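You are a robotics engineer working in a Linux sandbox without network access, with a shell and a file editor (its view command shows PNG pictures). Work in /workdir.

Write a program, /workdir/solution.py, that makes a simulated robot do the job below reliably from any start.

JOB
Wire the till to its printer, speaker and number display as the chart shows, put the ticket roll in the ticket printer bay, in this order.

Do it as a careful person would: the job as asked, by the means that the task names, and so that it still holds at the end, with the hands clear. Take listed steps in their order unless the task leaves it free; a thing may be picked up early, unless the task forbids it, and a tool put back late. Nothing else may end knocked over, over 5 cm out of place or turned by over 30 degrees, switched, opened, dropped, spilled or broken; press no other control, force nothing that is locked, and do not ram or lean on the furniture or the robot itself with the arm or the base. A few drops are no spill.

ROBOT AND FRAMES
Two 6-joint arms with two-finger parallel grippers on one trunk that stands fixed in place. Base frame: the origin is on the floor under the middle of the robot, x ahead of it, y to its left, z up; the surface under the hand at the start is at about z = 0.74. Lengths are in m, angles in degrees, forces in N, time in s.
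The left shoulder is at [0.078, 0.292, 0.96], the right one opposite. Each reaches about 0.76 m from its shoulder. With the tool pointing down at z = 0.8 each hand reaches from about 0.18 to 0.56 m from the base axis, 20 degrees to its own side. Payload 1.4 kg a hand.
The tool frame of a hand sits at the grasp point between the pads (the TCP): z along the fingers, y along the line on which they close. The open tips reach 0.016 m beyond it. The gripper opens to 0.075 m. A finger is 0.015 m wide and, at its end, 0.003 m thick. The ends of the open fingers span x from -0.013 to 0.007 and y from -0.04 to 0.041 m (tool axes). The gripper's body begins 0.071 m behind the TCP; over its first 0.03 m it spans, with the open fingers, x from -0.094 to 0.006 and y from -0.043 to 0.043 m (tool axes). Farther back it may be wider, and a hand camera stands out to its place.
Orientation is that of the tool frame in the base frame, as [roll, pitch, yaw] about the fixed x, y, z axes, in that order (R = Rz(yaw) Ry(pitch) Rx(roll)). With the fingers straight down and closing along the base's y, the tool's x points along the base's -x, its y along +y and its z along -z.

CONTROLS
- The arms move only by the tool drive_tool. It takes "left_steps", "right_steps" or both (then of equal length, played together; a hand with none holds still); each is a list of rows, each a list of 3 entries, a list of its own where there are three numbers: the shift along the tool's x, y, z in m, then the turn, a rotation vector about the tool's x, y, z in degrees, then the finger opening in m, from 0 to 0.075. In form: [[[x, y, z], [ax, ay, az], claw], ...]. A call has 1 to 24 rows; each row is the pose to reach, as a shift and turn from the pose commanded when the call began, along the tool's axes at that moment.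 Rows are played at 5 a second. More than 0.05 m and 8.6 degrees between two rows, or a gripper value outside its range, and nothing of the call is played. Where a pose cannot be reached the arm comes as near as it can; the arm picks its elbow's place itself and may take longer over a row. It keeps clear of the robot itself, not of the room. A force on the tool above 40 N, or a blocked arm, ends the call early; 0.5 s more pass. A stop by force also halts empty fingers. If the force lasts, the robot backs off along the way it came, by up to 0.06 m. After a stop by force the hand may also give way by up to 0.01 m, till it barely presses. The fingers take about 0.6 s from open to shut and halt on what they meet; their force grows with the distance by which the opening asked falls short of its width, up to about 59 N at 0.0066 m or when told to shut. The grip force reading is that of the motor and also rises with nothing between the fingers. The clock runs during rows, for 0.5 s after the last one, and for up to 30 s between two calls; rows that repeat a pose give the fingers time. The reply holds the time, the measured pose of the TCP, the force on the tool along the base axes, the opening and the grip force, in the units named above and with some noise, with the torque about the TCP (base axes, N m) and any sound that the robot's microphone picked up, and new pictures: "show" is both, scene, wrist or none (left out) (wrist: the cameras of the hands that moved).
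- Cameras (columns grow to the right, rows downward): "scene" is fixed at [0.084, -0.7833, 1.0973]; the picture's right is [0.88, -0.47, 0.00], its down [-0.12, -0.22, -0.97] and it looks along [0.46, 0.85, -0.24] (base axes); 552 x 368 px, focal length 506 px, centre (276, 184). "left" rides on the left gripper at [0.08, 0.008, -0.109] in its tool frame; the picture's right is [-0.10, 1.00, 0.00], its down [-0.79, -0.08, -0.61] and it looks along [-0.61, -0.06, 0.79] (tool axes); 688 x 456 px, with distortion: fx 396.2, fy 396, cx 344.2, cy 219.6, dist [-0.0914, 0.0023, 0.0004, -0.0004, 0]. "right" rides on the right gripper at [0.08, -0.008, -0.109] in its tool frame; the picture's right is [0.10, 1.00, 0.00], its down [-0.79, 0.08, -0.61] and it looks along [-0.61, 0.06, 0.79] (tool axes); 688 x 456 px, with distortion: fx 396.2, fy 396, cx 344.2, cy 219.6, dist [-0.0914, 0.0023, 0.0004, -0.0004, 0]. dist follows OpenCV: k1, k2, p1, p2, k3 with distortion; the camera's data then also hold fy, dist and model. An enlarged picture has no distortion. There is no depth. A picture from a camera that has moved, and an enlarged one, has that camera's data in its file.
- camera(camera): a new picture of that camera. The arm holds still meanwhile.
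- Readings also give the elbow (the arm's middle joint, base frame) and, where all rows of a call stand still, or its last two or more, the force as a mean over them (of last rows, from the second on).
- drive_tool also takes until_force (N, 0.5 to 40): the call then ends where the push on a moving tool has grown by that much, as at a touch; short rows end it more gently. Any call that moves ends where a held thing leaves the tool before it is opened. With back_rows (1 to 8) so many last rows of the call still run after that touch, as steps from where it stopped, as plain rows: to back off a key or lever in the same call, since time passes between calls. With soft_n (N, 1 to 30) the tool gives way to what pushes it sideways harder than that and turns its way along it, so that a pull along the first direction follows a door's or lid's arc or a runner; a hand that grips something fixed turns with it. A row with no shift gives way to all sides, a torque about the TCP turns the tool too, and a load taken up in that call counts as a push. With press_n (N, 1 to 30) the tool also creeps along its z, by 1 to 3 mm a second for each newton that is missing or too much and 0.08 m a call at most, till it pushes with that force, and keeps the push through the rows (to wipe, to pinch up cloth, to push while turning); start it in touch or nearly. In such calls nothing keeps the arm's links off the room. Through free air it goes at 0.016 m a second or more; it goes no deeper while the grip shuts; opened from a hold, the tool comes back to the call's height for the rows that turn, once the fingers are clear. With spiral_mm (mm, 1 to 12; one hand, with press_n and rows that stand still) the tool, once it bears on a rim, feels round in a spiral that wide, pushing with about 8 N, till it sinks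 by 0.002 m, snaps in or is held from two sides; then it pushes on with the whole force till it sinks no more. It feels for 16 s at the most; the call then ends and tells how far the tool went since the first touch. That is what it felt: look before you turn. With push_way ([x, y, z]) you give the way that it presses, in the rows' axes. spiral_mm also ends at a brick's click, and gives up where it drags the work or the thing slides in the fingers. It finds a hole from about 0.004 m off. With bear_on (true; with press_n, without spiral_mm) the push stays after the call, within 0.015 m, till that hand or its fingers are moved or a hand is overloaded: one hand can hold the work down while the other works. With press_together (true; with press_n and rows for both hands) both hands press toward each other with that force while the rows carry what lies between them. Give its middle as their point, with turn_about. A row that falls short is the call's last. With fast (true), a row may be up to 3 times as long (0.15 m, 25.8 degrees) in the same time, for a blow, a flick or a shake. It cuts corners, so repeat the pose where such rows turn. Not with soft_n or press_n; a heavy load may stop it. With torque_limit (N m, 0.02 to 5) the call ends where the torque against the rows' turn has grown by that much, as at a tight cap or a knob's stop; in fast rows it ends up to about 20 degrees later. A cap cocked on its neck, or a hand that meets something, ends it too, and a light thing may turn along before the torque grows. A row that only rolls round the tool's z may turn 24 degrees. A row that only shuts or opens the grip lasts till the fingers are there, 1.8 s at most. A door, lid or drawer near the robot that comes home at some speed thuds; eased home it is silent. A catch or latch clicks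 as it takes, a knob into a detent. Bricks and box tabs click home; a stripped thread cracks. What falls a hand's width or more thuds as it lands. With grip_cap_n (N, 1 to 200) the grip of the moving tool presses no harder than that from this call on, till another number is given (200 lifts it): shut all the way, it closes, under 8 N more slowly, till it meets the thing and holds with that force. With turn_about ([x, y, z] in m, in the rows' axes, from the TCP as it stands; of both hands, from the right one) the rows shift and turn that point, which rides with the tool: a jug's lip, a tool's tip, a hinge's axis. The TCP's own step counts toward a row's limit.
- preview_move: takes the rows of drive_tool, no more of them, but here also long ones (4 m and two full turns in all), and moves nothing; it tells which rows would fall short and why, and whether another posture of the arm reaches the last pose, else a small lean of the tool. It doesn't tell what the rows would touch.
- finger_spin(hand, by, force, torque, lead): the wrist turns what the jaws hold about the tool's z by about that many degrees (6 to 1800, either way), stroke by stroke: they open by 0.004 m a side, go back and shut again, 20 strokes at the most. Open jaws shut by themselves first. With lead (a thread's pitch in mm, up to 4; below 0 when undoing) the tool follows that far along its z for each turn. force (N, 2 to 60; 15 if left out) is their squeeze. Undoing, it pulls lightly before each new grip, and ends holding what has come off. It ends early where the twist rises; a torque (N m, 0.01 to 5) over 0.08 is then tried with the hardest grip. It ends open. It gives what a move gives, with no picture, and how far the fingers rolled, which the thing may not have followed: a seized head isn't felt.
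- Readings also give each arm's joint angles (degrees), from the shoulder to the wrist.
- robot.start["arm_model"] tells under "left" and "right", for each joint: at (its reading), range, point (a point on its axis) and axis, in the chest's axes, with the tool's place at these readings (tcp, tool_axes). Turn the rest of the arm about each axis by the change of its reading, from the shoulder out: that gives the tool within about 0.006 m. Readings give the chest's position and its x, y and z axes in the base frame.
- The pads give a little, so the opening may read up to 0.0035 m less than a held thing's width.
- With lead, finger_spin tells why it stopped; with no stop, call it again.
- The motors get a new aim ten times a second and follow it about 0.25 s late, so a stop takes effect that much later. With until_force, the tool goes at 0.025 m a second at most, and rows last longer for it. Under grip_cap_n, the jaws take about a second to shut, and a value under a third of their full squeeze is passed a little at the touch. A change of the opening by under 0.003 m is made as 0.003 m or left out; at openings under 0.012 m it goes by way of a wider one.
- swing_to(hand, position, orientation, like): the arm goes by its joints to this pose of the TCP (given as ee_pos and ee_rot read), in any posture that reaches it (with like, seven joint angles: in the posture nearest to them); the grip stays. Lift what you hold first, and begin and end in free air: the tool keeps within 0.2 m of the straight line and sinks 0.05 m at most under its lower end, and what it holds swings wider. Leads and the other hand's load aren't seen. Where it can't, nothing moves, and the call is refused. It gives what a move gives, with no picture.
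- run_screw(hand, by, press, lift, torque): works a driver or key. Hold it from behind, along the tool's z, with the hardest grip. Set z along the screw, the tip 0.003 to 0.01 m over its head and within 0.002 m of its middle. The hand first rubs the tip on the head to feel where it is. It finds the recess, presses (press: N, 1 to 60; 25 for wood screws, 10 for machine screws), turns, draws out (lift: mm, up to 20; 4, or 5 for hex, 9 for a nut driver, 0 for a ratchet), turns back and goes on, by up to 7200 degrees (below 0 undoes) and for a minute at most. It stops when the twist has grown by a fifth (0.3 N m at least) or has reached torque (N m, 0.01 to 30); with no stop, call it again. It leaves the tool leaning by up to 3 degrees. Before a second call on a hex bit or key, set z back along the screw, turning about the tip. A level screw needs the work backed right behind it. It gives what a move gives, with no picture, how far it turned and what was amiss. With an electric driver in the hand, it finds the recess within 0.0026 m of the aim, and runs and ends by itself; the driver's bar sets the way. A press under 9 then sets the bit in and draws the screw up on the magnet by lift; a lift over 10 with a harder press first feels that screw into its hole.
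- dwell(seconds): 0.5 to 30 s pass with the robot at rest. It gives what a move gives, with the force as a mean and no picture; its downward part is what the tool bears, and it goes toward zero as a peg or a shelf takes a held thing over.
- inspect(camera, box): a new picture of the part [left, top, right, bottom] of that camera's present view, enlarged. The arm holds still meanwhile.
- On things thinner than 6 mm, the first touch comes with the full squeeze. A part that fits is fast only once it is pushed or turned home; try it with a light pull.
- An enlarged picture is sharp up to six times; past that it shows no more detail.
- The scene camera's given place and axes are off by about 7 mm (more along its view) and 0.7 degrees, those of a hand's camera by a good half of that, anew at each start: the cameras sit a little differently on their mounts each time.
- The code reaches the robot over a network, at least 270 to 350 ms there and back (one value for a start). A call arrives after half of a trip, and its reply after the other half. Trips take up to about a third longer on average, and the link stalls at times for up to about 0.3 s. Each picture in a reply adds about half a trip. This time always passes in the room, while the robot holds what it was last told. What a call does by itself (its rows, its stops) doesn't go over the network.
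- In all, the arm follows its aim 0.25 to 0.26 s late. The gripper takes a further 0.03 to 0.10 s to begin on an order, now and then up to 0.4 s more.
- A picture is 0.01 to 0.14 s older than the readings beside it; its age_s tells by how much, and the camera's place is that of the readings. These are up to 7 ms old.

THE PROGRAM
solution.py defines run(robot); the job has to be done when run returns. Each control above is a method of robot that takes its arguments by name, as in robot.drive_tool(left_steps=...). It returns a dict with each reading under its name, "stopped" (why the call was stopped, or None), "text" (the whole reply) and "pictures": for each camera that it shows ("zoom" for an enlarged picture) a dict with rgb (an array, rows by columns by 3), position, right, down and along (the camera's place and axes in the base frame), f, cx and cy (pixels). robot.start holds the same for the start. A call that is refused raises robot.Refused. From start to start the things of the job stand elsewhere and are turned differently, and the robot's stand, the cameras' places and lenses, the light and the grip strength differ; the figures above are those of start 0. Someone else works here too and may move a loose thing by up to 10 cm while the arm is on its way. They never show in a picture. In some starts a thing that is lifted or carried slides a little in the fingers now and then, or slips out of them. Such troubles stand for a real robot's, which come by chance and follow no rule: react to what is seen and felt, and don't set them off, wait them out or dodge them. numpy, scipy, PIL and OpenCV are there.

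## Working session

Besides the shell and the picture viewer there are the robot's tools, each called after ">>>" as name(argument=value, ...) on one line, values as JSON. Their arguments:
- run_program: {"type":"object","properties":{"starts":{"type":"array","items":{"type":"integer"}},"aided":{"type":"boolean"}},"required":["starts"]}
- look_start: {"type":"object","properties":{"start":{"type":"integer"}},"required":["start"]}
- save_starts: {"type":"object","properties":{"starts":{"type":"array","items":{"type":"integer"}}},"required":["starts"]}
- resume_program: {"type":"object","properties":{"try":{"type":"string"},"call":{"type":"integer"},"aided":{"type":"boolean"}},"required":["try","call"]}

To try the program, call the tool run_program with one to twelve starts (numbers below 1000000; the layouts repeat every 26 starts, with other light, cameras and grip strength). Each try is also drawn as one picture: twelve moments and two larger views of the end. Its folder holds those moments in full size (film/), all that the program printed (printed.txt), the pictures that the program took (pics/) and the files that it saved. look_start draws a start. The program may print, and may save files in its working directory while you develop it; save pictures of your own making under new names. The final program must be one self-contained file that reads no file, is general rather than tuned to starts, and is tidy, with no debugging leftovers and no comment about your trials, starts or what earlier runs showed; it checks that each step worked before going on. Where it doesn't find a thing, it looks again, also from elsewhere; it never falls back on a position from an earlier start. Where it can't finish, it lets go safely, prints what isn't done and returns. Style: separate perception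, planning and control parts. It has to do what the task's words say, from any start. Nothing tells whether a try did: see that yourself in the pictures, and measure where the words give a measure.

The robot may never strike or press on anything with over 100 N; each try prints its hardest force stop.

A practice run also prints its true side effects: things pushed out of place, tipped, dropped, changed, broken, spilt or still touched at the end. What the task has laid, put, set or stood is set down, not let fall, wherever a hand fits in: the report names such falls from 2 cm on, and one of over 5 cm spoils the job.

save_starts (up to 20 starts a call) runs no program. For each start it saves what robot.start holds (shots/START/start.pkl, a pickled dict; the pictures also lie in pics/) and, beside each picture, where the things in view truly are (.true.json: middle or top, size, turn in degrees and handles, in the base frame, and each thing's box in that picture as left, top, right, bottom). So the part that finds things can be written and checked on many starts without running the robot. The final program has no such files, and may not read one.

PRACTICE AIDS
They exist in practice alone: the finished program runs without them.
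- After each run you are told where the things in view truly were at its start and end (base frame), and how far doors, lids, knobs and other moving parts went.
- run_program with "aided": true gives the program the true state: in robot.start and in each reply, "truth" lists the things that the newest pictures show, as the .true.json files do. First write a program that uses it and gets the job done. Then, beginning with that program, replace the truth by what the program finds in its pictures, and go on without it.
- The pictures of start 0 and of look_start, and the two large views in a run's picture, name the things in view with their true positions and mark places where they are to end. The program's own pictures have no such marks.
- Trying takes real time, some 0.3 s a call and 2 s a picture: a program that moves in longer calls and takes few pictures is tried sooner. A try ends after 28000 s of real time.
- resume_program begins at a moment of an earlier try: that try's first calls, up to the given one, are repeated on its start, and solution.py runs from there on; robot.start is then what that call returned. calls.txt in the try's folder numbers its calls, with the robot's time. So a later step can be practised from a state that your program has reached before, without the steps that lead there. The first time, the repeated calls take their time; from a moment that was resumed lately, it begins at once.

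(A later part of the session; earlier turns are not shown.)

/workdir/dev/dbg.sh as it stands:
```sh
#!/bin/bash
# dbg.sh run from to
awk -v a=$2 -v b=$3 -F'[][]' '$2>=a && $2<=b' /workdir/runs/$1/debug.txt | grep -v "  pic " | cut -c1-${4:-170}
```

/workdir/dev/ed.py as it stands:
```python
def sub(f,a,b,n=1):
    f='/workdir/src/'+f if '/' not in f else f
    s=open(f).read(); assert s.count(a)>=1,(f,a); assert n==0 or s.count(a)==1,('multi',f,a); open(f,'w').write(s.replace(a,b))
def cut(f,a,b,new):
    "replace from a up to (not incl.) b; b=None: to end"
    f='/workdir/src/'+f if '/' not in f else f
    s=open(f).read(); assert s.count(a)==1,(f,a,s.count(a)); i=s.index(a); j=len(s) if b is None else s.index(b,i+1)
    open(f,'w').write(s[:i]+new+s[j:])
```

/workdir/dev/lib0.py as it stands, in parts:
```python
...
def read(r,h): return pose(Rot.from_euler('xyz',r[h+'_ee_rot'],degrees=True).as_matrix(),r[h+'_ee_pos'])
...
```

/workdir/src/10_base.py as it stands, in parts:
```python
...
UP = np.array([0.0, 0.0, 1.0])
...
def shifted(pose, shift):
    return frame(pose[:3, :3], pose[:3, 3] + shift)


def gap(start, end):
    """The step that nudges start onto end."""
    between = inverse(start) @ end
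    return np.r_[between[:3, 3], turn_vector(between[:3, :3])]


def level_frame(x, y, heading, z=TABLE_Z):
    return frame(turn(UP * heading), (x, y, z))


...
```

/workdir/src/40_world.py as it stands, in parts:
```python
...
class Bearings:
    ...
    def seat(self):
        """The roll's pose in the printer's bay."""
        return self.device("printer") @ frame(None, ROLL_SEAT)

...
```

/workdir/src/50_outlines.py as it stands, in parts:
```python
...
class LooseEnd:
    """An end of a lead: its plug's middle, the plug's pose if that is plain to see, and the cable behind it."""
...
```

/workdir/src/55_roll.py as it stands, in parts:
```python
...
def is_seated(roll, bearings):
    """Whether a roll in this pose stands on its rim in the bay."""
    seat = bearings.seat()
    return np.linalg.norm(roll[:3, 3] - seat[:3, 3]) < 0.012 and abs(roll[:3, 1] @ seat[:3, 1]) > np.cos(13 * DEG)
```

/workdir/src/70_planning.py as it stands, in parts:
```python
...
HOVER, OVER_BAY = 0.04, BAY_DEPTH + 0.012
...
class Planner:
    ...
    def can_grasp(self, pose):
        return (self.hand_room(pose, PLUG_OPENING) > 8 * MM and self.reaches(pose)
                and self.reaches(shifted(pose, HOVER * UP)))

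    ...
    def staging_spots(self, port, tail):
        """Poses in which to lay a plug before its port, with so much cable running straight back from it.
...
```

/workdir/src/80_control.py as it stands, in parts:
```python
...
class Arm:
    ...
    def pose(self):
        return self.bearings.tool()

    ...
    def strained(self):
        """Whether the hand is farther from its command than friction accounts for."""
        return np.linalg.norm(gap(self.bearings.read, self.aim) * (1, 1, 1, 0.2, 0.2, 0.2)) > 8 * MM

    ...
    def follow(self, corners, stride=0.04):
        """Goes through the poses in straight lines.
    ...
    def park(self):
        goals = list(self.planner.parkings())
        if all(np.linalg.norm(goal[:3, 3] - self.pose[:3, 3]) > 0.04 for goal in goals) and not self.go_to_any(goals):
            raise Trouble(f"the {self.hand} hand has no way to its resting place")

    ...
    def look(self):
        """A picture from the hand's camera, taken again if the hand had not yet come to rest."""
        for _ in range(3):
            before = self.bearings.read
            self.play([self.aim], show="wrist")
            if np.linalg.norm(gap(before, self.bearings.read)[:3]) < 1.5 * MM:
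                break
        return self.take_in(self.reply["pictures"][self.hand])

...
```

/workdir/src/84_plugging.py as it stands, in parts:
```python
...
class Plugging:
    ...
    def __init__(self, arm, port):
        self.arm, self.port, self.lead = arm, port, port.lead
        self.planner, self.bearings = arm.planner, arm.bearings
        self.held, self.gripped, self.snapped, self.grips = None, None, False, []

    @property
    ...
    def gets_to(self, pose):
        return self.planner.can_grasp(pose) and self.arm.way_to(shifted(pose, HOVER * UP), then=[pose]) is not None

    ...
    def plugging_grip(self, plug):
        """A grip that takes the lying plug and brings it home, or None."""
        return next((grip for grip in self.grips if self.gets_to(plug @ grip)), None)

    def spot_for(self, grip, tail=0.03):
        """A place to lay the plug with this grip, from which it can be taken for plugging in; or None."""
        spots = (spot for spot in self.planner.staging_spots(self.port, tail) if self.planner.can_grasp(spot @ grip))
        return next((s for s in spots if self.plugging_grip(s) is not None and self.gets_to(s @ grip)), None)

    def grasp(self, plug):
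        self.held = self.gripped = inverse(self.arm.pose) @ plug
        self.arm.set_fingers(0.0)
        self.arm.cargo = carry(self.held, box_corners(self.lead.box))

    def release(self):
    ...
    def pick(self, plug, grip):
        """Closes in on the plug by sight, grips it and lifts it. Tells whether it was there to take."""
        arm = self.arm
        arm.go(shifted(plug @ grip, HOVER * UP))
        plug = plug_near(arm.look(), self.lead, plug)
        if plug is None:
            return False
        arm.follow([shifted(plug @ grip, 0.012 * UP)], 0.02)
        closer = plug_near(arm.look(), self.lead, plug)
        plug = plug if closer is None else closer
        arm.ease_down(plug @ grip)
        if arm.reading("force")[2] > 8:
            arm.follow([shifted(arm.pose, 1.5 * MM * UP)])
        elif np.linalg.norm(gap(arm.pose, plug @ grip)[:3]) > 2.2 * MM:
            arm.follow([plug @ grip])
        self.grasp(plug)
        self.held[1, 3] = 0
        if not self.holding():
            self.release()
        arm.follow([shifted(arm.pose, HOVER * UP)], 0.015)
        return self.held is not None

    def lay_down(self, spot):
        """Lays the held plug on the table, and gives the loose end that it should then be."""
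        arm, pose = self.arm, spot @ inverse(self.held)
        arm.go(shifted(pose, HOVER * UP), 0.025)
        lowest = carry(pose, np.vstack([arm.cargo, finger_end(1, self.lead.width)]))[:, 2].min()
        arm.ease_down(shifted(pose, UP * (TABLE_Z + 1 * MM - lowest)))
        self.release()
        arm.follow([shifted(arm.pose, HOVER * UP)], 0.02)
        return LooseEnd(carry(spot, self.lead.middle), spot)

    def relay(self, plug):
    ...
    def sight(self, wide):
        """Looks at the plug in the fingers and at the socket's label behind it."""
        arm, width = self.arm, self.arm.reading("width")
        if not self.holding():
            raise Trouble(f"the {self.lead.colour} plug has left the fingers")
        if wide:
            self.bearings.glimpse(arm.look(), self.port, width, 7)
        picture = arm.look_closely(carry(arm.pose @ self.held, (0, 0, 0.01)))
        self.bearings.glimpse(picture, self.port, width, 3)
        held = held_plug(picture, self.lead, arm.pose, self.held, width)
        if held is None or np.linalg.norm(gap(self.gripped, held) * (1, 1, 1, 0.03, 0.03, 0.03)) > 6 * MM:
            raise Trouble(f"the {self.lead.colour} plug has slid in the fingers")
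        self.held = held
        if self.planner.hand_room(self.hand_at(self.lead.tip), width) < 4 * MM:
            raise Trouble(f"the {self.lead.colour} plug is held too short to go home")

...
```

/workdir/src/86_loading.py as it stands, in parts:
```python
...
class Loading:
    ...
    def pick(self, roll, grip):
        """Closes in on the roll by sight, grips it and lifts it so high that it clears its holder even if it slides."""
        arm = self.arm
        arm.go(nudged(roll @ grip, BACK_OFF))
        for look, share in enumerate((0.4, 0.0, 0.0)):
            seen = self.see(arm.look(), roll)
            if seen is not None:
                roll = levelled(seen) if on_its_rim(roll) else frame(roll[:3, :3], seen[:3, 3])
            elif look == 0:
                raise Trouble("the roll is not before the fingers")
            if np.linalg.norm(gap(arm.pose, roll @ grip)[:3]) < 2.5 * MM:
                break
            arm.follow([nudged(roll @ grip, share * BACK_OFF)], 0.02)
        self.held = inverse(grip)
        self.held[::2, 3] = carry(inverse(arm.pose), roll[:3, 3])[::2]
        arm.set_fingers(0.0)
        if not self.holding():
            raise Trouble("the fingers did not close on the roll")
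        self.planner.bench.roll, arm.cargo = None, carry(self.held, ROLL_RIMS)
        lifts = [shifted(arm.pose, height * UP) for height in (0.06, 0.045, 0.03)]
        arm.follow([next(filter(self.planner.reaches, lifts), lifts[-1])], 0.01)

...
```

>>> run_program(starts=[97,109,110,111,112,113,114,115,116,117,118,119], aided=true)

```text
start 97: the program ran to its end; ended at 510 s after 342 calls; force stops 0; side effects: none; picture: runs/037_start97/film.png
truly, at the start (base frame, m): blue lead middle [0.36, 0.221, 0.743]; blue plug middle [0.397, 0.099, 0.746], turned -122.0 degrees; blue plug middle [0.486, 0.243, 0.746], turned -122.0 degrees; green lead middle [0.314, -0.049, 0.743]; green plug middle [0.396, 0.01, 0.746], turned -94.0 degrees; green plug middle [0.386, -0.12, 0.746], turned -94.0 degrees; red lead middle [0.256, -0.131, 0.74]; red plug middle [0.378, 0.046, 0.746], turned -88.0 degrees; red plug middle [0.391, -0.299, 0.746], turned -88.0 degrees; ticket roll middle [0.38, 0.4, 0.773], turned 80.0 degrees; ticket printer bay top [0.584, 0.31, 0.82], turned -90.0 degrees; roll holder middle [0.381, 0.4, 0.745], turned 80.0 degrees
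truly, at the end (base frame, m): blue lead middle [0.425, 0.221, 0.768]; blue plug middle [0.51, 0.13, 0.785], turned -87.0 degrees; blue plug middle [0.523, 0.31, 0.785], turned -90.0 degrees; green lead middle [0.443, -0.122, 0.777]; green plug middle [0.524, -0.18, 0.785], turned -90.0 degrees; red lead middle [0.389, -0.153, 0.757]; red plug middle [0.514, 0.02, 0.785], turned -87.0 degrees; red plug middle [0.522, -0.315, 0.785], turned -90.0 degrees; ticket roll middle [0.585, 0.31, 0.849], turned 90.0 degrees; ticket printer bay top [0.584, 0.31, 0.82], turned -90.0 degrees; roll holder middle [0.38, 0.4, 0.745], turned 80.0 degrees
[46] Plugged the blue lead into the printer.
[91] Plugged the blue lead into the till.
[145] Plugged the green lead into the speaker.
[188] Plugged the green lead into the till.
[238] Plugged the red lead into the display.
[278] Plugged the red lead into the till.
[342] The job is done.
[342] real time 791 cpu 46

start 109: the program ran to its end; ended at 578 s after 396 calls; force stops 0; side effects: none; picture: runs/037_start109/film.png
truly, at the start (base frame, m): blue lead middle [0.363, 0.193, 0.743]; blue plug middle [0.484, 0.153, 0.746], turned -66.0 degrees; blue plug middle [0.416, 0.309, 0.746], turned -66.0 degrees; green lead middle [0.363, 0.006, 0.743]; green plug middle [0.458, 0.041, 0.746], turned -110.0 degrees; green plug middle [0.415, -0.081, 0.746], turned -110.0 degrees; red lead middle [0.229, -0.079, 0.731]; red plug middle [0.341, 0.103, 0.746], turned -86.0 degrees; red plug middle [0.366, -0.241, 0.746], turned -86.0 degrees; ticket roll middle [0.437, 0.485, 0.773], turned 52.0 degrees; ticket printer bay top [0.584, 0.36, 0.82], turned -90.0 degrees; roll holder middle [0.437, 0.485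, 0.745], turned 52.0 degrees
truly, at the end (base frame, m): blue lead middle [0.433, 0.27, 0.767]; blue plug middle [0.526, 0.188, 0.785], turned -85.0 degrees; blue plug middle [0.524, 0.36, 0.785], turned -90.0 degrees; green lead middle [0.457, -0.065, 0.777]; green plug middle [0.524, -0.13, 0.785], turned -90.0 degrees; red lead middle [0.401, -0.098, 0.757]; red plug middle [0.534, 0.078, 0.785], turned -84.0 degrees; red plug middle [0.522, -0.265, 0.785], turned -90.0 degrees; ticket roll middle [0.585, 0.36, 0.849], turned 90.0 degrees; ticket printer bay top [0.584, 0.36, 0.82], turned -90.0 degrees; roll holder middle [0.437, 0.484, 0.745], turned 52.0 degrees
[47] Plugged the blue lead into the printer.
[92] Plugged the blue lead into the till.
[147] Plugged the green lead into the speaker.
[190] Plugged the green lead into the till.
[240] Trying again, as the left hand cannot take the red plug.
[286] Plugged the red lead into the display.
[331] Plugged the red lead into the till.
[396] The job is done.
[396] real time 873 cpu 54

start 110: the program ran to its end; ended at 496 s after 344 calls; force stops 0; side effects: none; picture: runs/037_start110/film.png
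truly, at the start (base frame, m): blue lead middle [0.358, 0.087, 0.743]; blue plug middle [0.419, -0.025, 0.746], turned -110.0 degrees; blue plug middle [0.476, 0.135, 0.746], turned -110.0 degrees; green lead middle [0.336, -0.154, 0.743]; green plug middle [0.436, -0.137, 0.746], turned -121.0 degrees; green plug middle [0.369, -0.249, 0.746], turned -121.0 degrees; red lead middle [0.302, -0.231, 0.742]; red plug middle [0.452, -0.078, 0.746], turned -98.0 degrees; red plug middle [0.406, -0.42, 0.746], turned -98.0 degrees; ticket roll middle [0.489, 0.343, 0.773], turned 85.0 degrees; ticket printer bay top [0.584, 0.21, 0.82], turned -90.0 degrees; roll holder middle [0.49, 0.343, 0.745], turned 85.0 degrees; cream till middle [0.674, -0.049, 0.808], turned -88.0 degrees
truly, at the end (base frame, m): blue lead middle [0.419, 0.125, 0.767]; blue plug middle [0.499, 0.035, 0.785], turned -88.0 degrees; blue plug middle [0.523, 0.21, 0.785], turned -90.0 degrees; green lead middle [0.437, -0.221, 0.777]; green plug middle [0.505, -0.155, 0.785], turned -88.0 degrees; green plug middle [0.524, -0.28, 0.785], turned -90.0 degrees; red lead middle [0.384, -0.247, 0.757]; red plug middle [0.522, -0.415, 0.785], turned -90.0 degrees; ticket roll middle [0.584, 0.212, 0.849], turned 90.0 degrees; ticket printer bay top [0.584, 0.21, 0.82], turned -90.0 degrees; roll holder middle [0.49, 0.344, 0.745], turned 85.0 degrees
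[49] Plugged the blue lead into the printer.
[92] Plugged the blue lead into the till.
[145] Plugged the green lead into the till.
[188] Plugged the green lead into the speaker.
[237] Plugged the red lead into the till.
[278] Plugged the red lead into the display.
[344] The job is done.
[344] real time 751 cpu 48

start 111: the program ran to its end; ended at 477 s after 338 calls; force stops 0; side effects: none; picture: runs/037_start111/film.png
truly, at the start (base frame, m): blue lead middle [0.285, 0.135, 0.743]; blue plug middle [0.355, 0.028, 0.746], turned -105.0 degrees; blue plug middle [0.399, 0.192, 0.746], turned -105.0 degrees; green lead middle [0.275, -0.25, 0.743]; green plug middle [0.325, -0.162, 0.746], turned -70.0 degrees; green plug middle [0.37, -0.284, 0.746], turned -70.0 degrees; red lead middle [0.281, -0.271, 0.742]; red plug middle [0.418, -0.106, 0.746], turned -93.0 degrees; red plug middle [0.4, -0.45, 0.746], turned -93.0 degrees; ticket roll middle [0.501, 0.416, 0.773], turned 102.0 degrees; ticket printer bay top [0.534, 0.16, 0.82], turned -90.0 degrees; roll holder middle [0.502, 0.416, 0.745], turned 102.0 degrees; cream till middle [0.643, -0.121, 0.808], turned -97.0 degrees
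truly, at the end (base frame, m): blue lead middle [0.385, 0.077, 0.767]; blue plug middle [0.483, -0.011, 0.785], turned -97.0 degrees; blue plug middle [0.473, 0.16, 0.785], turned -90.0 degrees; green lead middle [0.391, -0.263, 0.777]; green plug middle [0.46, -0.199, 0.785], turned -97.0 degrees; green plug middle [0.474, -0.33, 0.785], turned -90.0 degrees; red lead middle [0.345, -0.29, 0.756]; red plug middle [0.467, -0.12, 0.785], turned -97.0 degrees; red plug middle [0.472, -0.465, 0.785], turned -90.0 degrees; ticket roll middle [0.534, 0.161, 0.849], turned 90.0 degrees; ticket printer bay top [0.534, 0.16, 0.82], turned -90.0 degrees; roll holder middle [0.502, 0.417, 0.745], turned 102.0 degrees
[47] Plugged the blue lead into the till.
[91] Plugged the blue lead into the printer.
[141] Plugged the green lead into the speaker.
[184] Plugged the green lead into the till.
[234] Plugged the red lead into the display.
[274] Plugged the red lead into the till.
[338] The job is done.
[338] real time 709 cpu 43

start 112: the program ran to its end; ended at 529 s after 375 calls; force stops 0; side effects: none; picture: runs/037_start112/film.png
truly, at the start (base frame, m): blue lead middle [0.34, 0.32, 0.743]; blue plug middle [0.442, 0.244, 0.746], turned -85.0 degrees; blue plug middle [0.427, 0.413, 0.746], turned -85.0 degrees; green lead middle [0.38, -0.064, 0.743]; green plug middle [0.444, 0.014, 0.746], turned -80.0 degrees; green plug middle [0.468, -0.114, 0.746], turned -80.0 degrees; red lead middle [0.299, -0.069, 0.742]; red plug middle [0.404, 0.118, 0.746], turned -83.0 degrees; red plug middle [0.449, -0.224, 0.746], turned -83.0 degrees; ticket roll middle [0.445, 0.479, 0.773], turned 158.0 degrees; ticket printer bay top [0.584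, 0.36, 0.82], turned -90.0 degrees; roll holder middle [0.445, 0.48, 0.745], turned 158.0 degrees
truly, at the end (base frame, m): blue lead middle [0.418, 0.278, 0.766]; blue plug middle [0.497, 0.189, 0.785], turned -89.0 degrees; blue plug middle [0.524, 0.36, 0.785], turned -90.0 degrees; green lead middle [0.436, -0.07, 0.777]; green plug middle [0.501, -0.001, 0.785], turned -89.0 degrees; green plug middle [0.524, -0.13, 0.785], turned -90.0 degrees; red lead middle [0.384, -0.098, 0.757]; red plug middle [0.497, 0.079, 0.785], turned -89.0 degrees; red plug middle [0.522, -0.265, 0.785], turned -90.0 degrees; ticket roll middle [0.586, 0.359, 0.849], turned 90.0 degrees; ticket printer bay top [0.584, 0.36, 0.82], turned -90.0 degrees; roll holder middle [0.444, 0.48, 0.745], turned 159.0 degrees
[44] Plugged the blue lead into the till.
[115] Plugged the blue lead into the printer.
[165] Plugged the green lead into the speaker.
[210] Plugged the green lead into the till.
[261] Plugged the red lead into the display.
[304] Plugged the red lead into the till.
[375] The job is done.
[375] real time 792 cpu 46

start 113: the program ran to its end; ended at 497 s after 342 calls; force stops 0; side effects: none; picture: runs/037_start113/film.png
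truly, at the start (base frame, m): blue lead middle [0.356, 0.072, 0.743]; blue plug middle [0.471, 0.017, 0.746], turned -74.0 degrees; blue plug middle [0.424, 0.18, 0.746], turned -74.0 degrees; green lead middle [0.363, -0.203, 0.743]; green plug middle [0.43, -0.128, 0.746], turned -82.0 degrees; green plug middle [0.449, -0.257, 0.746], turned -82.0 degrees; red lead middle [0.299, -0.21, 0.742]; red plug middle [0.411, -0.026, 0.746], turned -85.0 degrees; red plug middle [0.443, -0.369, 0.746], turned -85.0 degrees; ticket roll middle [0.449, 0.293, 0.773], turned 7.0 degrees; ticket printer bay top [0.584, 0.21, 0.82], turned -90.0 degrees; roll holder middle [0.449, 0.293, 0.745], turned 7.0 degrees
truly, at the end (base frame, m): blue lead middle [0.423, 0.129, 0.766]; blue plug middle [0.508, 0.045, 0.785], turned -87.0 degrees; blue plug middle [0.524, 0.21, 0.785], turned -90.0 degrees; green lead middle [0.444, -0.215, 0.777]; green plug middle [0.517, -0.144, 0.785], turned -87.0 degrees; green plug middle [0.524, -0.28, 0.785], turned -90.0 degrees; red lead middle [0.391, -0.245, 0.757]; red plug middle [0.511, -0.065, 0.785], turned -87.0 degrees; red plug middle [0.522, -0.415, 0.785], turned -90.0 degrees; ticket roll middle [0.584, 0.211, 0.849], turned 90.0 degrees; ticket printer bay top [0.584, 0.21, 0.82], turned -90.0 degrees; roll holder middle [0.449, 0.293, 0.745], turned 7.0 degrees
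[50] Plugged the blue lead into the printer.
[92] Plugged the blue lead into the till.
[143] Plugged the green lead into the speaker.
[188] Plugged the green lead into the till.
[240] Plugged the red lead into the display.
[280] Plugged the red lead into the till.
[342] The job is done.
[342] real time 739 cpu 46

start 114: the program ran to its end; ended at 534 s after 374 calls; force stops 0; side effects: none; picture: runs/037_start114/film.png
truly, at the start (base frame, m): blue lead middle [0.311, 0.118, 0.743]; blue plug middle [0.377, 0.008, 0.746], turned -107.0 degrees; blue plug middle [0.427, 0.171, 0.746], turned -107.0 degrees; green lead middle [0.221, -0.184, 0.744]; green plug middle [0.244, -0.082, 0.746], turned -50.0 degrees; green plug middle [0.318, -0.189, 0.746], turned -50.0 degrees; red lead middle [0.244, -0.246, 0.742]; red plug middle [0.393, -0.092, 0.746], turned -98.0 degrees; red plug middle [0.347, -0.434, 0.746], turned -98.0 degrees; ticket roll middle [0.31, 0.407, 0.773], turned 13.0 degrees; ticket printer bay top [0.534, 0.16, 0.82], turned -90.0 degrees; roll holder middle [0.31, 0.406, 0.745], turned 13.0 degrees; cream till middle [0.64, -0.076, 0.808], turned -84.0 degrees
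truly, at the end (base frame, m): blue lead middle [0.374, 0.077, 0.767]; blue plug middle [0.46, -0.004, 0.785], turned -84.0 degrees; blue plug middle [0.473, 0.16, 0.785], turned -90.0 degrees; green lead middle [0.4, -0.263, 0.777]; green plug middle [0.479, -0.193, 0.785], turned -84.0 degrees; green plug middle [0.474, -0.33, 0.785], turned -90.0 degrees; red lead middle [0.345, -0.295, 0.757]; red plug middle [0.469, -0.113, 0.785], turned -84.0 degrees; red plug middle [0.472, -0.465, 0.785], turned -90.0 degrees; ticket roll middle [0.533, 0.159, 0.849], turned -90.0 degrees; ticket printer bay top [0.534, 0.16, 0.82], turned -90.0 degrees; roll holder middle [0.31, 0.406, 0.745], turned 13.0 degrees
[57] Plugged the blue lead into the printer.
[103] Plugged the blue lead into the till.
[164] Plugged the green lead into the speaker.
[207] Plugged the green lead into the till.
[257] Plugged the red lead into the display.
[301] Plugged the red lead into the till.
[374] The job is done.
[374] real time 808 cpu 49

start 115: the program ran to its end; ended at 569 s after 391 calls; force stops 0; side effects: none; picture: runs/037_start115/film.png
truly, at the start (base frame, m): blue lead middle [0.341, 0.206, 0.743]; blue plug middle [0.453, 0.144, 0.746], turned -77.0 degrees; blue plug middle [0.415, 0.31, 0.746], turned -77.0 degrees; green lead middle [0.343, -0.042, 0.743]; green plug middle [0.4, 0.042, 0.746], turned -74.0 degrees; green plug middle [0.436, -0.083, 0.746], turned -74.0 degrees; red lead middle [0.291, -0.051, 0.743]; red plug middle [0.386, 0.144, 0.747], turned -78.0 degrees; red plug middle [0.448, -0.198, 0.746], turned -80.0 degrees; ticket roll middle [0.554, 0.474, 0.773], turned -10.0 degrees; ticket printer bay top [0.584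, 0.36, 0.82], turned -90.0 degrees; roll holder middle [0.554, 0.474, 0.745], turned -10.0 degrees; cream till middle [0.676, 0.109, 0.808], turned -88.0 degrees
truly, at the end (base frame, m): blue lead middle [0.422, 0.281, 0.761]; blue plug middle [0.5, 0.194, 0.784], turned -89.0 degrees; blue plug middle [0.524, 0.36, 0.785], turned -90.0 degrees; green lead middle [0.439, -0.067, 0.777]; green plug middle [0.507, 0.004, 0.785], turned -88.0 degrees; green plug middle [0.524, -0.13, 0.785], turned -90.0 degrees; red lead middle [0.387, -0.096, 0.757]; red plug middle [0.502, 0.084, 0.785], turned -88.0 degrees; red plug middle [0.522, -0.265, 0.785], turned -90.0 degrees; ticket roll middle [0.585, 0.36, 0.849], turned -90.0 degrees; ticket printer bay top [0.584, 0.36, 0.82], turned -90.0 degrees; roll holder middle [0.554, 0.474, 0.745], turned -10.0 degrees
[48] Plugged the blue lead into the printer.
[92] Plugged the blue lead into the till.
[143] Plugged the green lead into the speaker.
[188] Plugged the green lead into the till.
[239] Plugged the red lead into the display.
[270] Trying again, as the red plug has slid in the fingers.
[320] Plugged the red lead into the till.
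[391] The job is done.
[391] real time 886 cpu 52

start 116: the program ran to its end; ended at 557 s after 364 calls; force stops 0; side effects: none; picture: runs/037_start116/film.png
truly, at the start (base frame, m): blue lead middle [0.378, 0.068, 0.743]; blue plug middle [0.469, -0.023, 0.746], turned -93.0 degrees; blue plug middle [0.478, 0.147, 0.746], turned -93.0 degrees; green lead middle [0.319, -0.267, 0.743]; green plug middle [0.401, -0.207, 0.746], turned -94.0 degrees; green plug middle [0.392, -0.337, 0.746], turned -94.0 degrees; red lead middle [0.251, -0.271, 0.739]; red plug middle [0.358, -0.084, 0.746], turned -83.0 degrees; red plug middle [0.399, -0.427, 0.746], turned -83.0 degrees; ticket roll middle [0.411, 0.349, 0.773], turned -29.0 degrees; ticket printer bay top [0.584, 0.11, 0.82], turned -90.0 degrees; roll holder middle [0.411, 0.349, 0.745], turned -29.0 degrees
truly, at the end (base frame, m): blue lead middle [0.447, 0.018, 0.767]; blue plug middle [0.554, -0.066, 0.785], turned -92.0 degrees; blue plug middle [0.524, 0.11, 0.785], turned -90.0 degrees; green lead middle [0.459, -0.313, 0.777]; green plug middle [0.548, -0.256, 0.785], turned -92.0 degrees; green plug middle [0.524, -0.38, 0.785], turned -90.0 degrees; red lead middle [0.409, -0.343, 0.757]; red plug middle [0.548, -0.176, 0.785], turned -92.0 degrees; red plug middle [0.522, -0.515, 0.785], turned -90.0 degrees; ticket roll middle [0.588, 0.111, 0.849], turned -89.0 degrees; ticket printer bay top [0.584, 0.11, 0.82], turned -90.0 degrees; roll holder middle [0.411, 0.349, 0.745], turned -28.0 degrees
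[58] Plugged the blue lead into the till.
[103] Plugged the blue lead into the printer.
[161] Plugged the green lead into the speaker.
[200] Plugged the green lead into the till.
[255] Plugged the red lead into the display.
[294] Plugged the red lead into the till.
[364] The job is done.
[364] real time 800 cpu 50

start 117: the program ran to its end; ended at 1023 s after 782 calls; force stops 0; side effects: none; picture: runs/037_start117/film.png
truly, at the start (base frame, m): blue lead middle [0.299, 0.053, 0.743]; blue plug middle [0.366, -0.056, 0.746], turned -107.0 degrees; blue plug middle [0.415, 0.107, 0.746], turned -107.0 degrees; green lead middle [0.332, -0.249, 0.743]; green plug middle [0.416, -0.192, 0.746], turned -96.0 degrees; green plug middle [0.403, -0.321, 0.746], turned -96.0 degrees; red lead middle [0.292, -0.321, 0.742]; red plug middle [0.412, -0.143, 0.746], turned -87.0 degrees; red plug middle [0.43, -0.487, 0.746], turned -87.0 degrees; ticket roll middle [0.276, 0.21, 0.773], turned -27.0 degrees; ticket printer bay top [0.534, 0.16, 0.82], turned -90.0 degrees; roll holder middle [0.276, 0.209, 0.745], turned -27.0 degrees; cream till middle [0.628, -0.097, 0.808], turned -87.0 degrees
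truly, at the end (base frame, m): blue lead middle [0.371, 0.074, 0.767]; blue plug middle [0.474, 0.16, 0.785], turned -90.0 degrees; green lead middle [0.39, -0.271, 0.777]; green plug middle [0.462, -0.206, 0.785], turned -87.0 degrees; green plug middle [0.474, -0.33, 0.785], turned -90.0 degrees; red lead middle [0.335, -0.299, 0.757]; red plug middle [0.455, -0.126, 0.785], turned -87.0 degrees; red plug middle [0.472, -0.465, 0.785], turned -90.0 degrees; ticket roll middle [0.534, 0.16, 0.849], turned -90.0 degrees; ticket printer bay top [0.534, 0.16, 0.82], turned -90.0 degrees; roll holder middle [0.275, 0.21, 0.745], turned -27.0 degrees
[139] Trying again, as the blue plug cannot be brought to lie well.
[280] Trying again, as the blue plug cannot be brought to lie well.
[421] Trying again, as the blue plug cannot be brought to lie well.
[487] Plugged the blue lead into the printer.
[533] Plugged the blue lead into the till.
[581] Plugged the green lead into the till.
[624] Plugged the green lead into the speaker.
[675] Plugged the red lead into the till.
[718] Plugged the red lead into the display.
[782] The job is done.
[782] real time 1396 cpu 78

start 118: the program ran to its end; ended at 528 s after 351 calls; force stops 0; side effects: none; picture: runs/037_start118/film.png
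truly, at the start (base frame, m): blue lead middle [0.287, 0.283, 0.743]; blue plug middle [0.371, 0.186, 0.746], turned -97.0 degrees; blue plug middle [0.392, 0.355, 0.746], turned -97.0 degrees; green lead middle [0.298, -0.127, 0.743]; green plug middle [0.323, -0.029, 0.746], turned -54.0 degrees; green plug middle [0.399, -0.135, 0.746], turned -54.0 degrees; red lead middle [0.228, -0.098, 0.742]; red plug middle [0.373, 0.061, 0.746], turned -96.0 degrees; red plug middle [0.339, -0.283, 0.746], turned -96.0 degrees; ticket roll middle [0.468, 0.429, 0.773], turned 59.0 degrees; ticket printer bay top [0.534, 0.31, 0.82], turned -90.0 degrees; roll holder middle [0.469, 0.428, 0.745], turned 59.0 degrees; cream till middle [0.642, 0.065, 0.808], turned -87.0 degrees
truly, at the end (base frame, m): blue lead middle [0.376, 0.227, 0.767]; blue plug middle [0.464, 0.146, 0.785], turned -87.0 degrees; blue plug middle [0.474, 0.31, 0.785], turned -90.0 degrees; green lead middle [0.398, -0.113, 0.777]; green plug middle [0.475, -0.044, 0.785], turned -87.0 degrees; green plug middle [0.474, -0.18, 0.785], turned -90.0 degrees; red lead middle [0.345, -0.145, 0.757]; red plug middle [0.469, 0.036, 0.785], turned -86.0 degrees; red plug middle [0.472, -0.315, 0.785], turned -90.0 degrees; ticket roll middle [0.535, 0.31, 0.849], turned 90.0 degrees; ticket printer bay top [0.534, 0.31, 0.82], turned -90.0 degrees; roll holder middle [0.469, 0.428, 0.745], turned 59.0 degrees
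[50] Plugged the blue lead into the till.
[94] Plugged the blue lead into the printer.
[147] Plugged the green lead into the speaker.
[190] Plugged the green lead into the till.
[243] Plugged the red lead into the display.
[287] Plugged the red lead into the till.
[351] The job is done.
[351] real time 776 cpu 46

start 119: the program ran to its end; ended at 613 s after 420 calls; force stops 0; side effects: none; picture: runs/037_start119/film.png
truly, at the start (base frame, m): blue lead middle [0.273, 0.316, 0.743]; blue plug middle [0.327, 0.2, 0.746], turned -114.0 degrees; blue plug middle [0.395, 0.356, 0.746], turned -114.0 degrees; green lead middle [0.347, 0.084, 0.743]; green plug middle [0.409, 0.165, 0.746], turned -77.0 degrees; green plug middle [0.438, 0.038, 0.746], turned -77.0 degrees; red lead middle [0.286, -0.071, 0.743]; red plug middle [0.398, 0.113, 0.746], turned -84.0 degrees; red plug middle [0.43, -0.231, 0.746], turned -85.0 degrees; ticket roll middle [0.379, 0.65, 0.773], turned -125.0 degrees; ticket printer bay top [0.534, 0.41, 0.82], turned -90.0 degrees
truly, at the end (base frame, m): blue lead middle [0.403, 0.326, 0.766]; blue plug middle [0.517, 0.247, 0.785], turned -98.0 degrees; blue plug middle [0.474, 0.41, 0.785], turned -90.0 degrees; green lead middle [0.408, -0.002, 0.777]; green plug middle [0.491, 0.058, 0.785], turned -98.0 degrees; green plug middle [0.474, -0.08, 0.785], turned -90.0 degrees; red lead middle [0.364, -0.03, 0.756]; red plug middle [0.5, 0.138, 0.785], turned -98.0 degrees; red plug middle [0.472, -0.215, 0.785], turned -90.0 degrees; ticket roll middle [0.535, 0.411, 0.849], turned -90.0 degrees; ticket printer bay top [0.534, 0.41, 0.82], turned -90.0 degrees; roll holder middle [0.379, 0.65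, 0.745], turned -125.0 degrees
[56] Plugged the blue lead into the printer.
[99] Plugged the blue lead into the till.
[149] Plugged the green lead into the speaker.
[191] Plugged the green lead into the till.
[282] Plugged the red lead into the till.
[326] Plugged the red lead into the display.
[356] Trying again, as the left arm did not get there: stopped in row 6 (left hand): the held thing left the tool; the commanded pose is now the measured one.
[420] The job is done.
[420] real time 927 cpu 59
```

```bash
cd /workdir && dev/dbg.sh 037_start117 0 150 190 | grep -v "  pic " | head -130
```

```text
[5]   roll_on_table None [] [([0.276, 0.21, 0.773], -27.0, 2)]
[5]   roll_on_printer None [] [([0.276, 0.21, 0.773], -27.0, 2)]
[8]   roll_on_table None [35. 29. 12.] [([0.276, 0.21, 0.773], -27.0, 2)]
[8]   roll_on_printer None [] [([0.276, 0.21, 0.773], -27.0, 2)]
[11]   roll_on_table None [] [([0.276, 0.21, 0.773], -27.0, 2)]
[11]   roll_on_printer None [] [([0.276, 0.21, 0.773], -27.0, 2)]
[14]   roll_on_table ('(287,198,779.2,h69)', 'lean 0', array([-248. ,   25.2,  -69.8])) [97. 97. 37. 31.] [([0.276, 0.21, 0.773], -27.0, 2)]
[17]   lying blue [('(373,-59,743.7,h-11)', 5), ('(398,105,741.3,h-9)', 6)]
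[17] STUDY left the blue lead into the printer
[23]  device (489,179,740.0,h2) off [ 0.  -0.3 -0.   0.5  3.9 -4. ] mount [ 0.1 -2.9  0.6 -0.2 -0.3  0.3]
[30]   lying blue [('(431,119,744.9,h-14)', 3), ('(388,-46,745.7,h-15)', 4)]
[31] RELAY
[35]   lying blue [('(434,117,744.7,h-15)', 0)]
[38]   lying blue [('(432,117,745.7,h-15)', 7), ('(386,-46,746.9,h-16)', 9)]
[43] TUG at (378,132,743.0,h-14) (374,133,757.2,h166) tilt 15
[48]   cable [0.  1.2 0.  0.  0.  0. ]
[49]  grasp w 0.0019 f [1.8, -0.4, 3.5]
[50]  LAY (421,143,746.0,h1)
[59]   lying blue [('(425,144,745.0,h2)', 0)]
[60] RELAY
[63] PICK left the blue lead into the printer (425,144,745.0,h2) tilt 15
[66]   near ('(425,144,745.2,h2)', array([-0.1, -0.2,  0.2,  0. ,  0. ,  0.1])) 1.00 true [0.406, 0.131, 0.746] -90.0 90
[68]   near ('(424,144,745.2,h2)', array([-0.3,  0.3,  0.1,  0. ,  0. ,  0. ])) 1.00 true [0.406, 0.131, 0.746] -90.0 90
[70]  grasp w 0.0148 f [0.9, -0.1, -0.2]
[71]  picked w 0.0148 [ 0.2  0.   0.3  0.  -0.  -0.1]
[71]  LAY (421,143,746.0,h1)
[80]   lying blue [('(421,142,745.3,h-2)', 0)]
[81] RELAY
[84] PICK left the blue lead into the printer (421,142,745.3,h-2) tilt 15
[87]   near ('(421,142,745.4,h-2)', array([-0. , -0. ,  0.1,  0. ,  0. ,  0.3])) 1.00 true [0.403, 0.13, 0.746] -94.0 90
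[89]   near ('(421,142,745.6,h-2)', array([-0.1, -0. ,  0.3,  0. ,  0. ,  0. ])) 1.00 true [0.403, 0.13, 0.746] -94.0 90
[91]  grasp w 0.0148 f [-2.1, 1.7, 2.1]
[92]  picked w 0.0148 [ 1.1  0.  -0.1  0.2 -0.2  0. ]
[92]  LAY (421,143,746.0,h1)
[101]   lying blue [('(420,139,745.4,h-4)', 0)]
[102] RELAY
[105] PICK left the blue lead into the printer (420,139,745.4,h-4) tilt 15
[108]   near ('(420,140,745.4,h-4)', array([-0.1,  0.1, -0. ,  0. ,  0. ,  0.3])) 1.00 true [0.402, 0.128, 0.746] -95.0 90
[110]   near ('(420,140,745.5,h-4)', array([-0.1,  0.1,  0.1,  0. ,  0. ,  0.1])) 1.00 true [0.402, 0.128, 0.746] -95.0 90
[112]  grasp w 0.0148 f [-1.4, 0.5, 1.8]
[113]  picked w 0.0148 [ 0.8  0.  -0.6  0.1  0.2  0.1]
[113]  LAY (421,142,746.0,h1)
[122]   lying blue [('(420,140,745.0,h-2)', 0)]
[123] RELAY
[126] PICK left the blue lead into the printer (420,140,745.0,h-2) tilt 15
[129]   near ('(420,140,745.2,h-2)', array([-0.1, -0. ,  0.2,  0. ,  0. ,  0.1])) 1.00 true [0.402, 0.129, 0.746] -93.0 90
[131]   near ('(419,141,745.6,h-2)', array([-0.2,  0.1,  0.4,  0. ,  0. ,  0. ])) 1.00 true [0.402, 0.129, 0.746] -93.0 90
[133]  grasp w 0.0148 f [2.1, -1.4, 0.9]
[134]  picked w 0.0148 [ 0.9  0.  -0.4  0.2  0.1  0.2]
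[134]  LAY (420,143,746.0,h1)
[139] >>> Trying again, as the blue plug cannot be brought to lie well.
[145]   lying blue [('(378,-30,745.5,h-17)', 8), ('VAGUE 412,170', 13)]
[147] STUDY left the blue lead into the printer
```

```bash
cd /workdir && dev/dbg.sh 037_start117 420 490 190 | grep -v "  pic " | head -70; echo; dev/dbg.sh 036_start13 0 85 190 | grep -v "  pic " | head -60
```

```text
[421] >>> Trying again, as the blue plug cannot be brought to lie well.
[427]   lying blue [('(378,-31,745.3,h-16)', 11), ('VAGUE 412,169', 13)]
[429] STUDY left the blue lead into the printer
[433]  device (489,174,740.0,h1) off [-0.  -0.4  0.4 -0.3  3.4 -5.8] mount [ 0.  -2.5  0.4 -0.  -0.2  0.4]
[440]   lying blue [('(419,141,744.9,h-4)', 0)]
[441] RELAY
[444] PICK left the blue lead into the printer (419,141,744.9,h-4) tilt 15
[447]   near ('(419,141,745.2,h-3)', array([-0.1,  0.5,  0.3,  0. ,  0. ,  0.4])) 1.00 true [0.402, 0.129, 0.746] -94.0 90
[449]   near ('(419,141,745.5,h-3)', array([-0.1,  0.1,  0.3,  0. ,  0. , -0.1])) 1.00 true [0.402, 0.129, 0.746] -94.0 90
[451]  grasp w 0.0148 f [-0.8, -0.4, 1.7]
[452]  picked w 0.0148 [ 0.7  0.  -1.5  0.2  0.1  0. ]
[452]  LAY (420,113,746.0,h1)
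[461]   lying blue [('(419,114,744.8,h-8)', 0)]
[463] PICK left the blue lead into the printer (419,114,744.8,h-8) tilt 40
[466]   near ('(419,114,745.6,h-8)', array([-0.2, -0. ,  0.9,  0. ,  0. ,  0.1])) 1.00 true [0.402, 0.102, 0.746] -99.0 90
[468]   near ('(419,114,746.7,h-7)', array([-0.1, -0.3,  1.1,  0. ,  0. ,  0.2])) 1.00 true [0.402, 0.102, 0.746] -99.0 90
[470]  grasp w 0.0148 f [-1.0, 0.7, 2.8]
[471]  picked w 0.0148 [ 0.7  0.  -0.1 -0.1 -0.3  0. ]
[475]   held [ 0.2 -0.4 -1.  -0.3  0.3 -0.8] 0.98
[475]  SIGHT [-21.1  -0.1  -0.9  -0.1   0.4  -0.7] true [0.438, 0.16, 0.785] -91.0 90
[477]   held [-0.1  0.4  0.4  0.  -0.1  0.2] 0.94
[477]  SIGHT [-5.2 -1.9  0.6 -0.4 -0.1 -0.1] true [0.454, 0.158, 0.786] -90.0 90
[479]   held [ 0.1 -0.2  0.3  0.1 -0.  -0. ] 0.96
[479]  SIGHT [-3.8  0.3  0.3  0.1 -0.1 -0. ] true [0.455, 0.16, 0.786] -90.0 90
[480]  PUSH 2 0N [0. 0.] 1 -> [ 3.2  0.2  1.6 -0.  -0.4  0.2] f [-2.5  0.8  1. ]
[481]  PUSH 6 4N [0. 0.] 1 -> [ 6.5  0.6  1.6  0.1 -0.4  0.3] f [-6.7  2.1  2.2]
[482]  PUSH 10 9N [0. 0.] 1 -> [12.6  0.9  2.8  0.  -0.6  0.4] f [-5.8 -0.8 -0.5]
[483]    ! ['heard: snap'] None
[483]  PUSH 15 12N [0. 0.] 1 -> [18.4  0.7  3.3  0.2 -0.7  0.5] f [-14.6  -0.1  -0.2]
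[484]  PUSH 16 15N [0. 0.] 1 -> [19.5  1.4  3.3  0.  -0.8  0.5] f [-16.3  -2.6   3.5]
[485]  PUSH 15 2N [0. 0.] 1 -> [16.3  1.6  1.4  0.1 -0.3  0.3] f [-0.3 -3.1  2.3]
[487] >>> Plugged the blue lead into the printer.

[5]   roll_on_table None [] [([0.276, 0.21, 0.773], -27.0, 2)]
[5]   roll_on_printer None [] [([0.276, 0.21, 0.773], -27.0, 2)]
[8]   roll_on_table None [] [([0.276, 0.21, 0.773], -27.0, 2)]
[8]   roll_on_printer None [] [([0.276, 0.21, 0.773], -27.0, 2)]
[11]   roll_on_table ('(289,200,779.2,h70)', 'lean 0', array([-243.4,   27.5,  -69.8])) [98. 97. 38. 34.] [([0.276, 0.21, 0.773], -27.0, 2)]
[14]   lying blue [('(375,-57,742.7,h-10)', 6), ('(396,108,741.2,h-8)', 6)]
[14] STUDY left the blue lead into the printer
[20]  device (488,180,740.0,h2) off [ 0.  -0.5  0.   0.7  3.8 -4.5] mount [ 5.2  3.  -5.5  0.2 -0.1 -0.6]
[27]   lying blue [('(430,120,744.6,h-13)', 3), ('(388,-46,745.2,h-14)', 4)]
[28] RELAY
[32]   lying blue [('(435,116,743.8,h-15)', 1)]
[35]   lying blue [('(432,117,744.8,h-15)', 8), ('(386,-47,745.9,h-17)', 10)]
[40] TUG at (378,132,743.0,h-14) (374,133,757.2,h166) tilt 15
[45]   cable [0.  0.8 0.  0.  0.  0. ]
[46]  grasp w 0.0029 f [-1.7, 0.1, 2.0]
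[47]  LAY (421,143,746.0,h1)
[56]   lying blue [('(425,142,744.3,h1)', 1)]
[58] PICK left the blue lead into the printer (425,142,744.3,h1) tilt 40
[61]   near ('(425,143,745.5,h1)', array([ 0.1,  0.3,  1.3,  0. ,  0. , -0.6])) 0.97 true [0.406, 0.13, 0.746] -90.0 90
[63]   near ('(425,143,745.5,h1)', array([ 0.1,  0.1, -0.1,  0. ,  0. ,  0.2])) 0.99 true [0.406, 0.13, 0.746] -90.0 90
[65]  grasp w 0.0147 f [-1.9, 1.0, 1.3]
[66]  picked w 0.0147 [ 0.3  0.   0.5 -0.1  0.1 -0. ]
[70]   held [-1.  -0.4 -0.3  0.  -0.1 -0.1] 0.98
[70]  SIGHT [-21.9   0.5  -0.    0.   -0.    0.1] true [0.437, 0.161, 0.785] -90.0 90
[72]   held [-0.3  0.1  0.4 -0.1  0.1  0.1] 0.98
[72]  SIGHT [-4.5 -0.3  0.7 -0.3 -0.1  0.1] true [0.455, 0.16, 0.786] -90.0 90
[73]  PUSH 2 0N [0. 0.] 1 -> [ 3.3  0.5  0.8 -0.2 -0.1  0.2] f [-1.8  0.5  1.3]
[74]  PUSH 6 4N [0. 0.] 1 -> [ 7.   0.2  0.9 -0.1 -0.2  0.1] f [-8.9  1.2  3.7]
[75]  PUSH 10 9N [0. 0.] 1 -> [12.6  0.2  2.3 -0.1 -0.6  0.3] f [-5.3 -1.4  0.4]
[76]    ! ['heard: snap'] None
[76]  PUSH 15 12N [0. 0.] 1 -> [18.6  0.2  2.7 -0.3 -0.8  0.5] f [-11.1  -0.4   4.3]
[77]  PUSH 16 15N [0. 0.] 1 -> [19.5  0.5  3.1 -0.2 -0.6  0.4] f [-18.8  -0.6   2.4]
[78]  PUSH 15 2N [0. 0.] 1 -> [16.1  0.7  1.2 -0.1 -0.3  0.2] f [-0.6 -1.4  1.7]
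[80] >>> Plugged the blue lead into the printer.
[85]   lying blue [('(379,-32,746.1,h-36)', 14)]
[85] STUDY right the blue lead into the till
```

```bash
cd /workdir && python - <<'EOF'
exec(open('dev/ed.py').read())
sub('84_plugging.py','''        self.held, self.gripped, self.snapped, self.grips = None, None, False, []
''','''        self.held, self.gripped, self.snapped = None, None, False
        self.grips, self.used_spots = [], []
''')
cut('84_plugging.py','    def spot_for(self, grip, tail=0.03):','    def grasp(self, plug):','''    def spot_for(self, grip, tail=0.03):
        """A new place to lay the plug with this grip, from which it can be taken for plugging in; or None."""
        def serves(spot):
            return (all(apart(spot, used, 0.05) > 0.02 for used in self.used_spots)
                    and self.planner.can_grasp(spot @ grip)
                    and self.plugging_grip(spot) is not None and self.gets_to(spot @ grip))

        return next(filter(serves, self.planner.staging_spots(self.port, tail)), None)

''')
sub('84_plugging.py','''        arm.follow([shifted(arm.pose, HOVER * UP)], 0.02)
        return LooseEnd(''','''        arm.follow([shifted(arm.pose, HOVER * UP)], 0.02)
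        self.used_spots.append(spot)
        return LooseEnd(''')
sub('10_base.py','''def level_frame(''','''def apart(one, other, lever=0.0):
    """How far two poses are apart; their turn counts as the arc of a lever."""
    return np.linalg.norm(gap(one, other) * np.repeat((1, lever), 3))


def level_frame(''')
sub('84_plugging.py','np.linalg.norm(gap(self.gripped, held) * (1, 1, 1, 0.03, 0.03, 0.03))','apart(self.gripped, held, 0.03)')
sub('84_plugging.py','np.linalg.norm(gap(arm.pose, plug @ grip)[:3])','apart(arm.pose, plug @ grip)')
sub('86_loading.py','np.linalg.norm(gap(arm.pose, roll @ grip)[:3])','apart(arm.pose, roll @ grip)')
sub('80_control.py','np.linalg.norm(gap(self.bearings.read, self.aim) * (1, 1, 1, 0.2, 0.2, 0.2))','apart(self.bearings.read, self.aim, 0.2)')
sub('80_control.py','np.linalg.norm(gap(before, self.bearings.read)[:3])','apart(before, self.bearings.read)')
sub('80_control.py','np.linalg.norm(goal[:3, 3] - self.pose[:3, 3]) > 0.04','apart(goal, self.pose) > 0.04')
sub('55_roll.py','np.linalg.norm(roll[:3, 3] - seat[:3, 3]) < 0.012','apart(roll, seat) < 0.012')
EOF
grep -n "np.linalg.norm(gap\|:3, 3\] - .*:3, 3\]" src/*.py; dev/build.sh && python dev/lint.py; dev/build.sh dev/logger.py; dev/dbg.sh 037_start109 190 250 190 | grep -v "  pic " | head -40
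```

```text
src/10_base.py:73:    return np.linalg.norm(gap(one, other) * np.repeat((1, lever), 3))
src/50_outlines.py:257:        return share - 0.04 * np.linalg.norm(gap(last, pose) / HELD_SPREAD), pose
2322 solution.py
longish match_area 33
longish find_row 33
undefined set()
2472 solution.py
[190] >>> Plugged the green lead into the till.
[194]   SEATED green 0.80 [ 1.1  0.2 -0.8] out -0.4
[197]   SEATED green 0.77 [ 1.3 -0.  -1.5] out -0.5
[202]   lying red [('VAGUE 646,-424', 5)]
[207]   lying red [('(389,-244,743.8,h5)', 0)]
[209] STUDY left the red lead into the till
[212]  device (528,87,740.0,h4) off [-0.   0.5 -0.1  3.7 -3.3  0.6] mount [-1.6 -1.5  1.7  0.3 -0.3 -0.3]
[220]   lying red [('(357,-255,748.9,h3)', 6)]
[221] RELAY
[225]   lying red [('(357,-252,745.5,h4)', 9)]
[228]   lying red [('(356,-258,745.4,h3)', 12)]
[240] >>> Trying again, as the left hand cannot take the red plug.
[246]   lying red [('(367,103,743.7,h5)', 0)]
[249]   lying red [('(389,-243,743.7,h4)', 0)]
[249] STUDY right the red lead into the display
```

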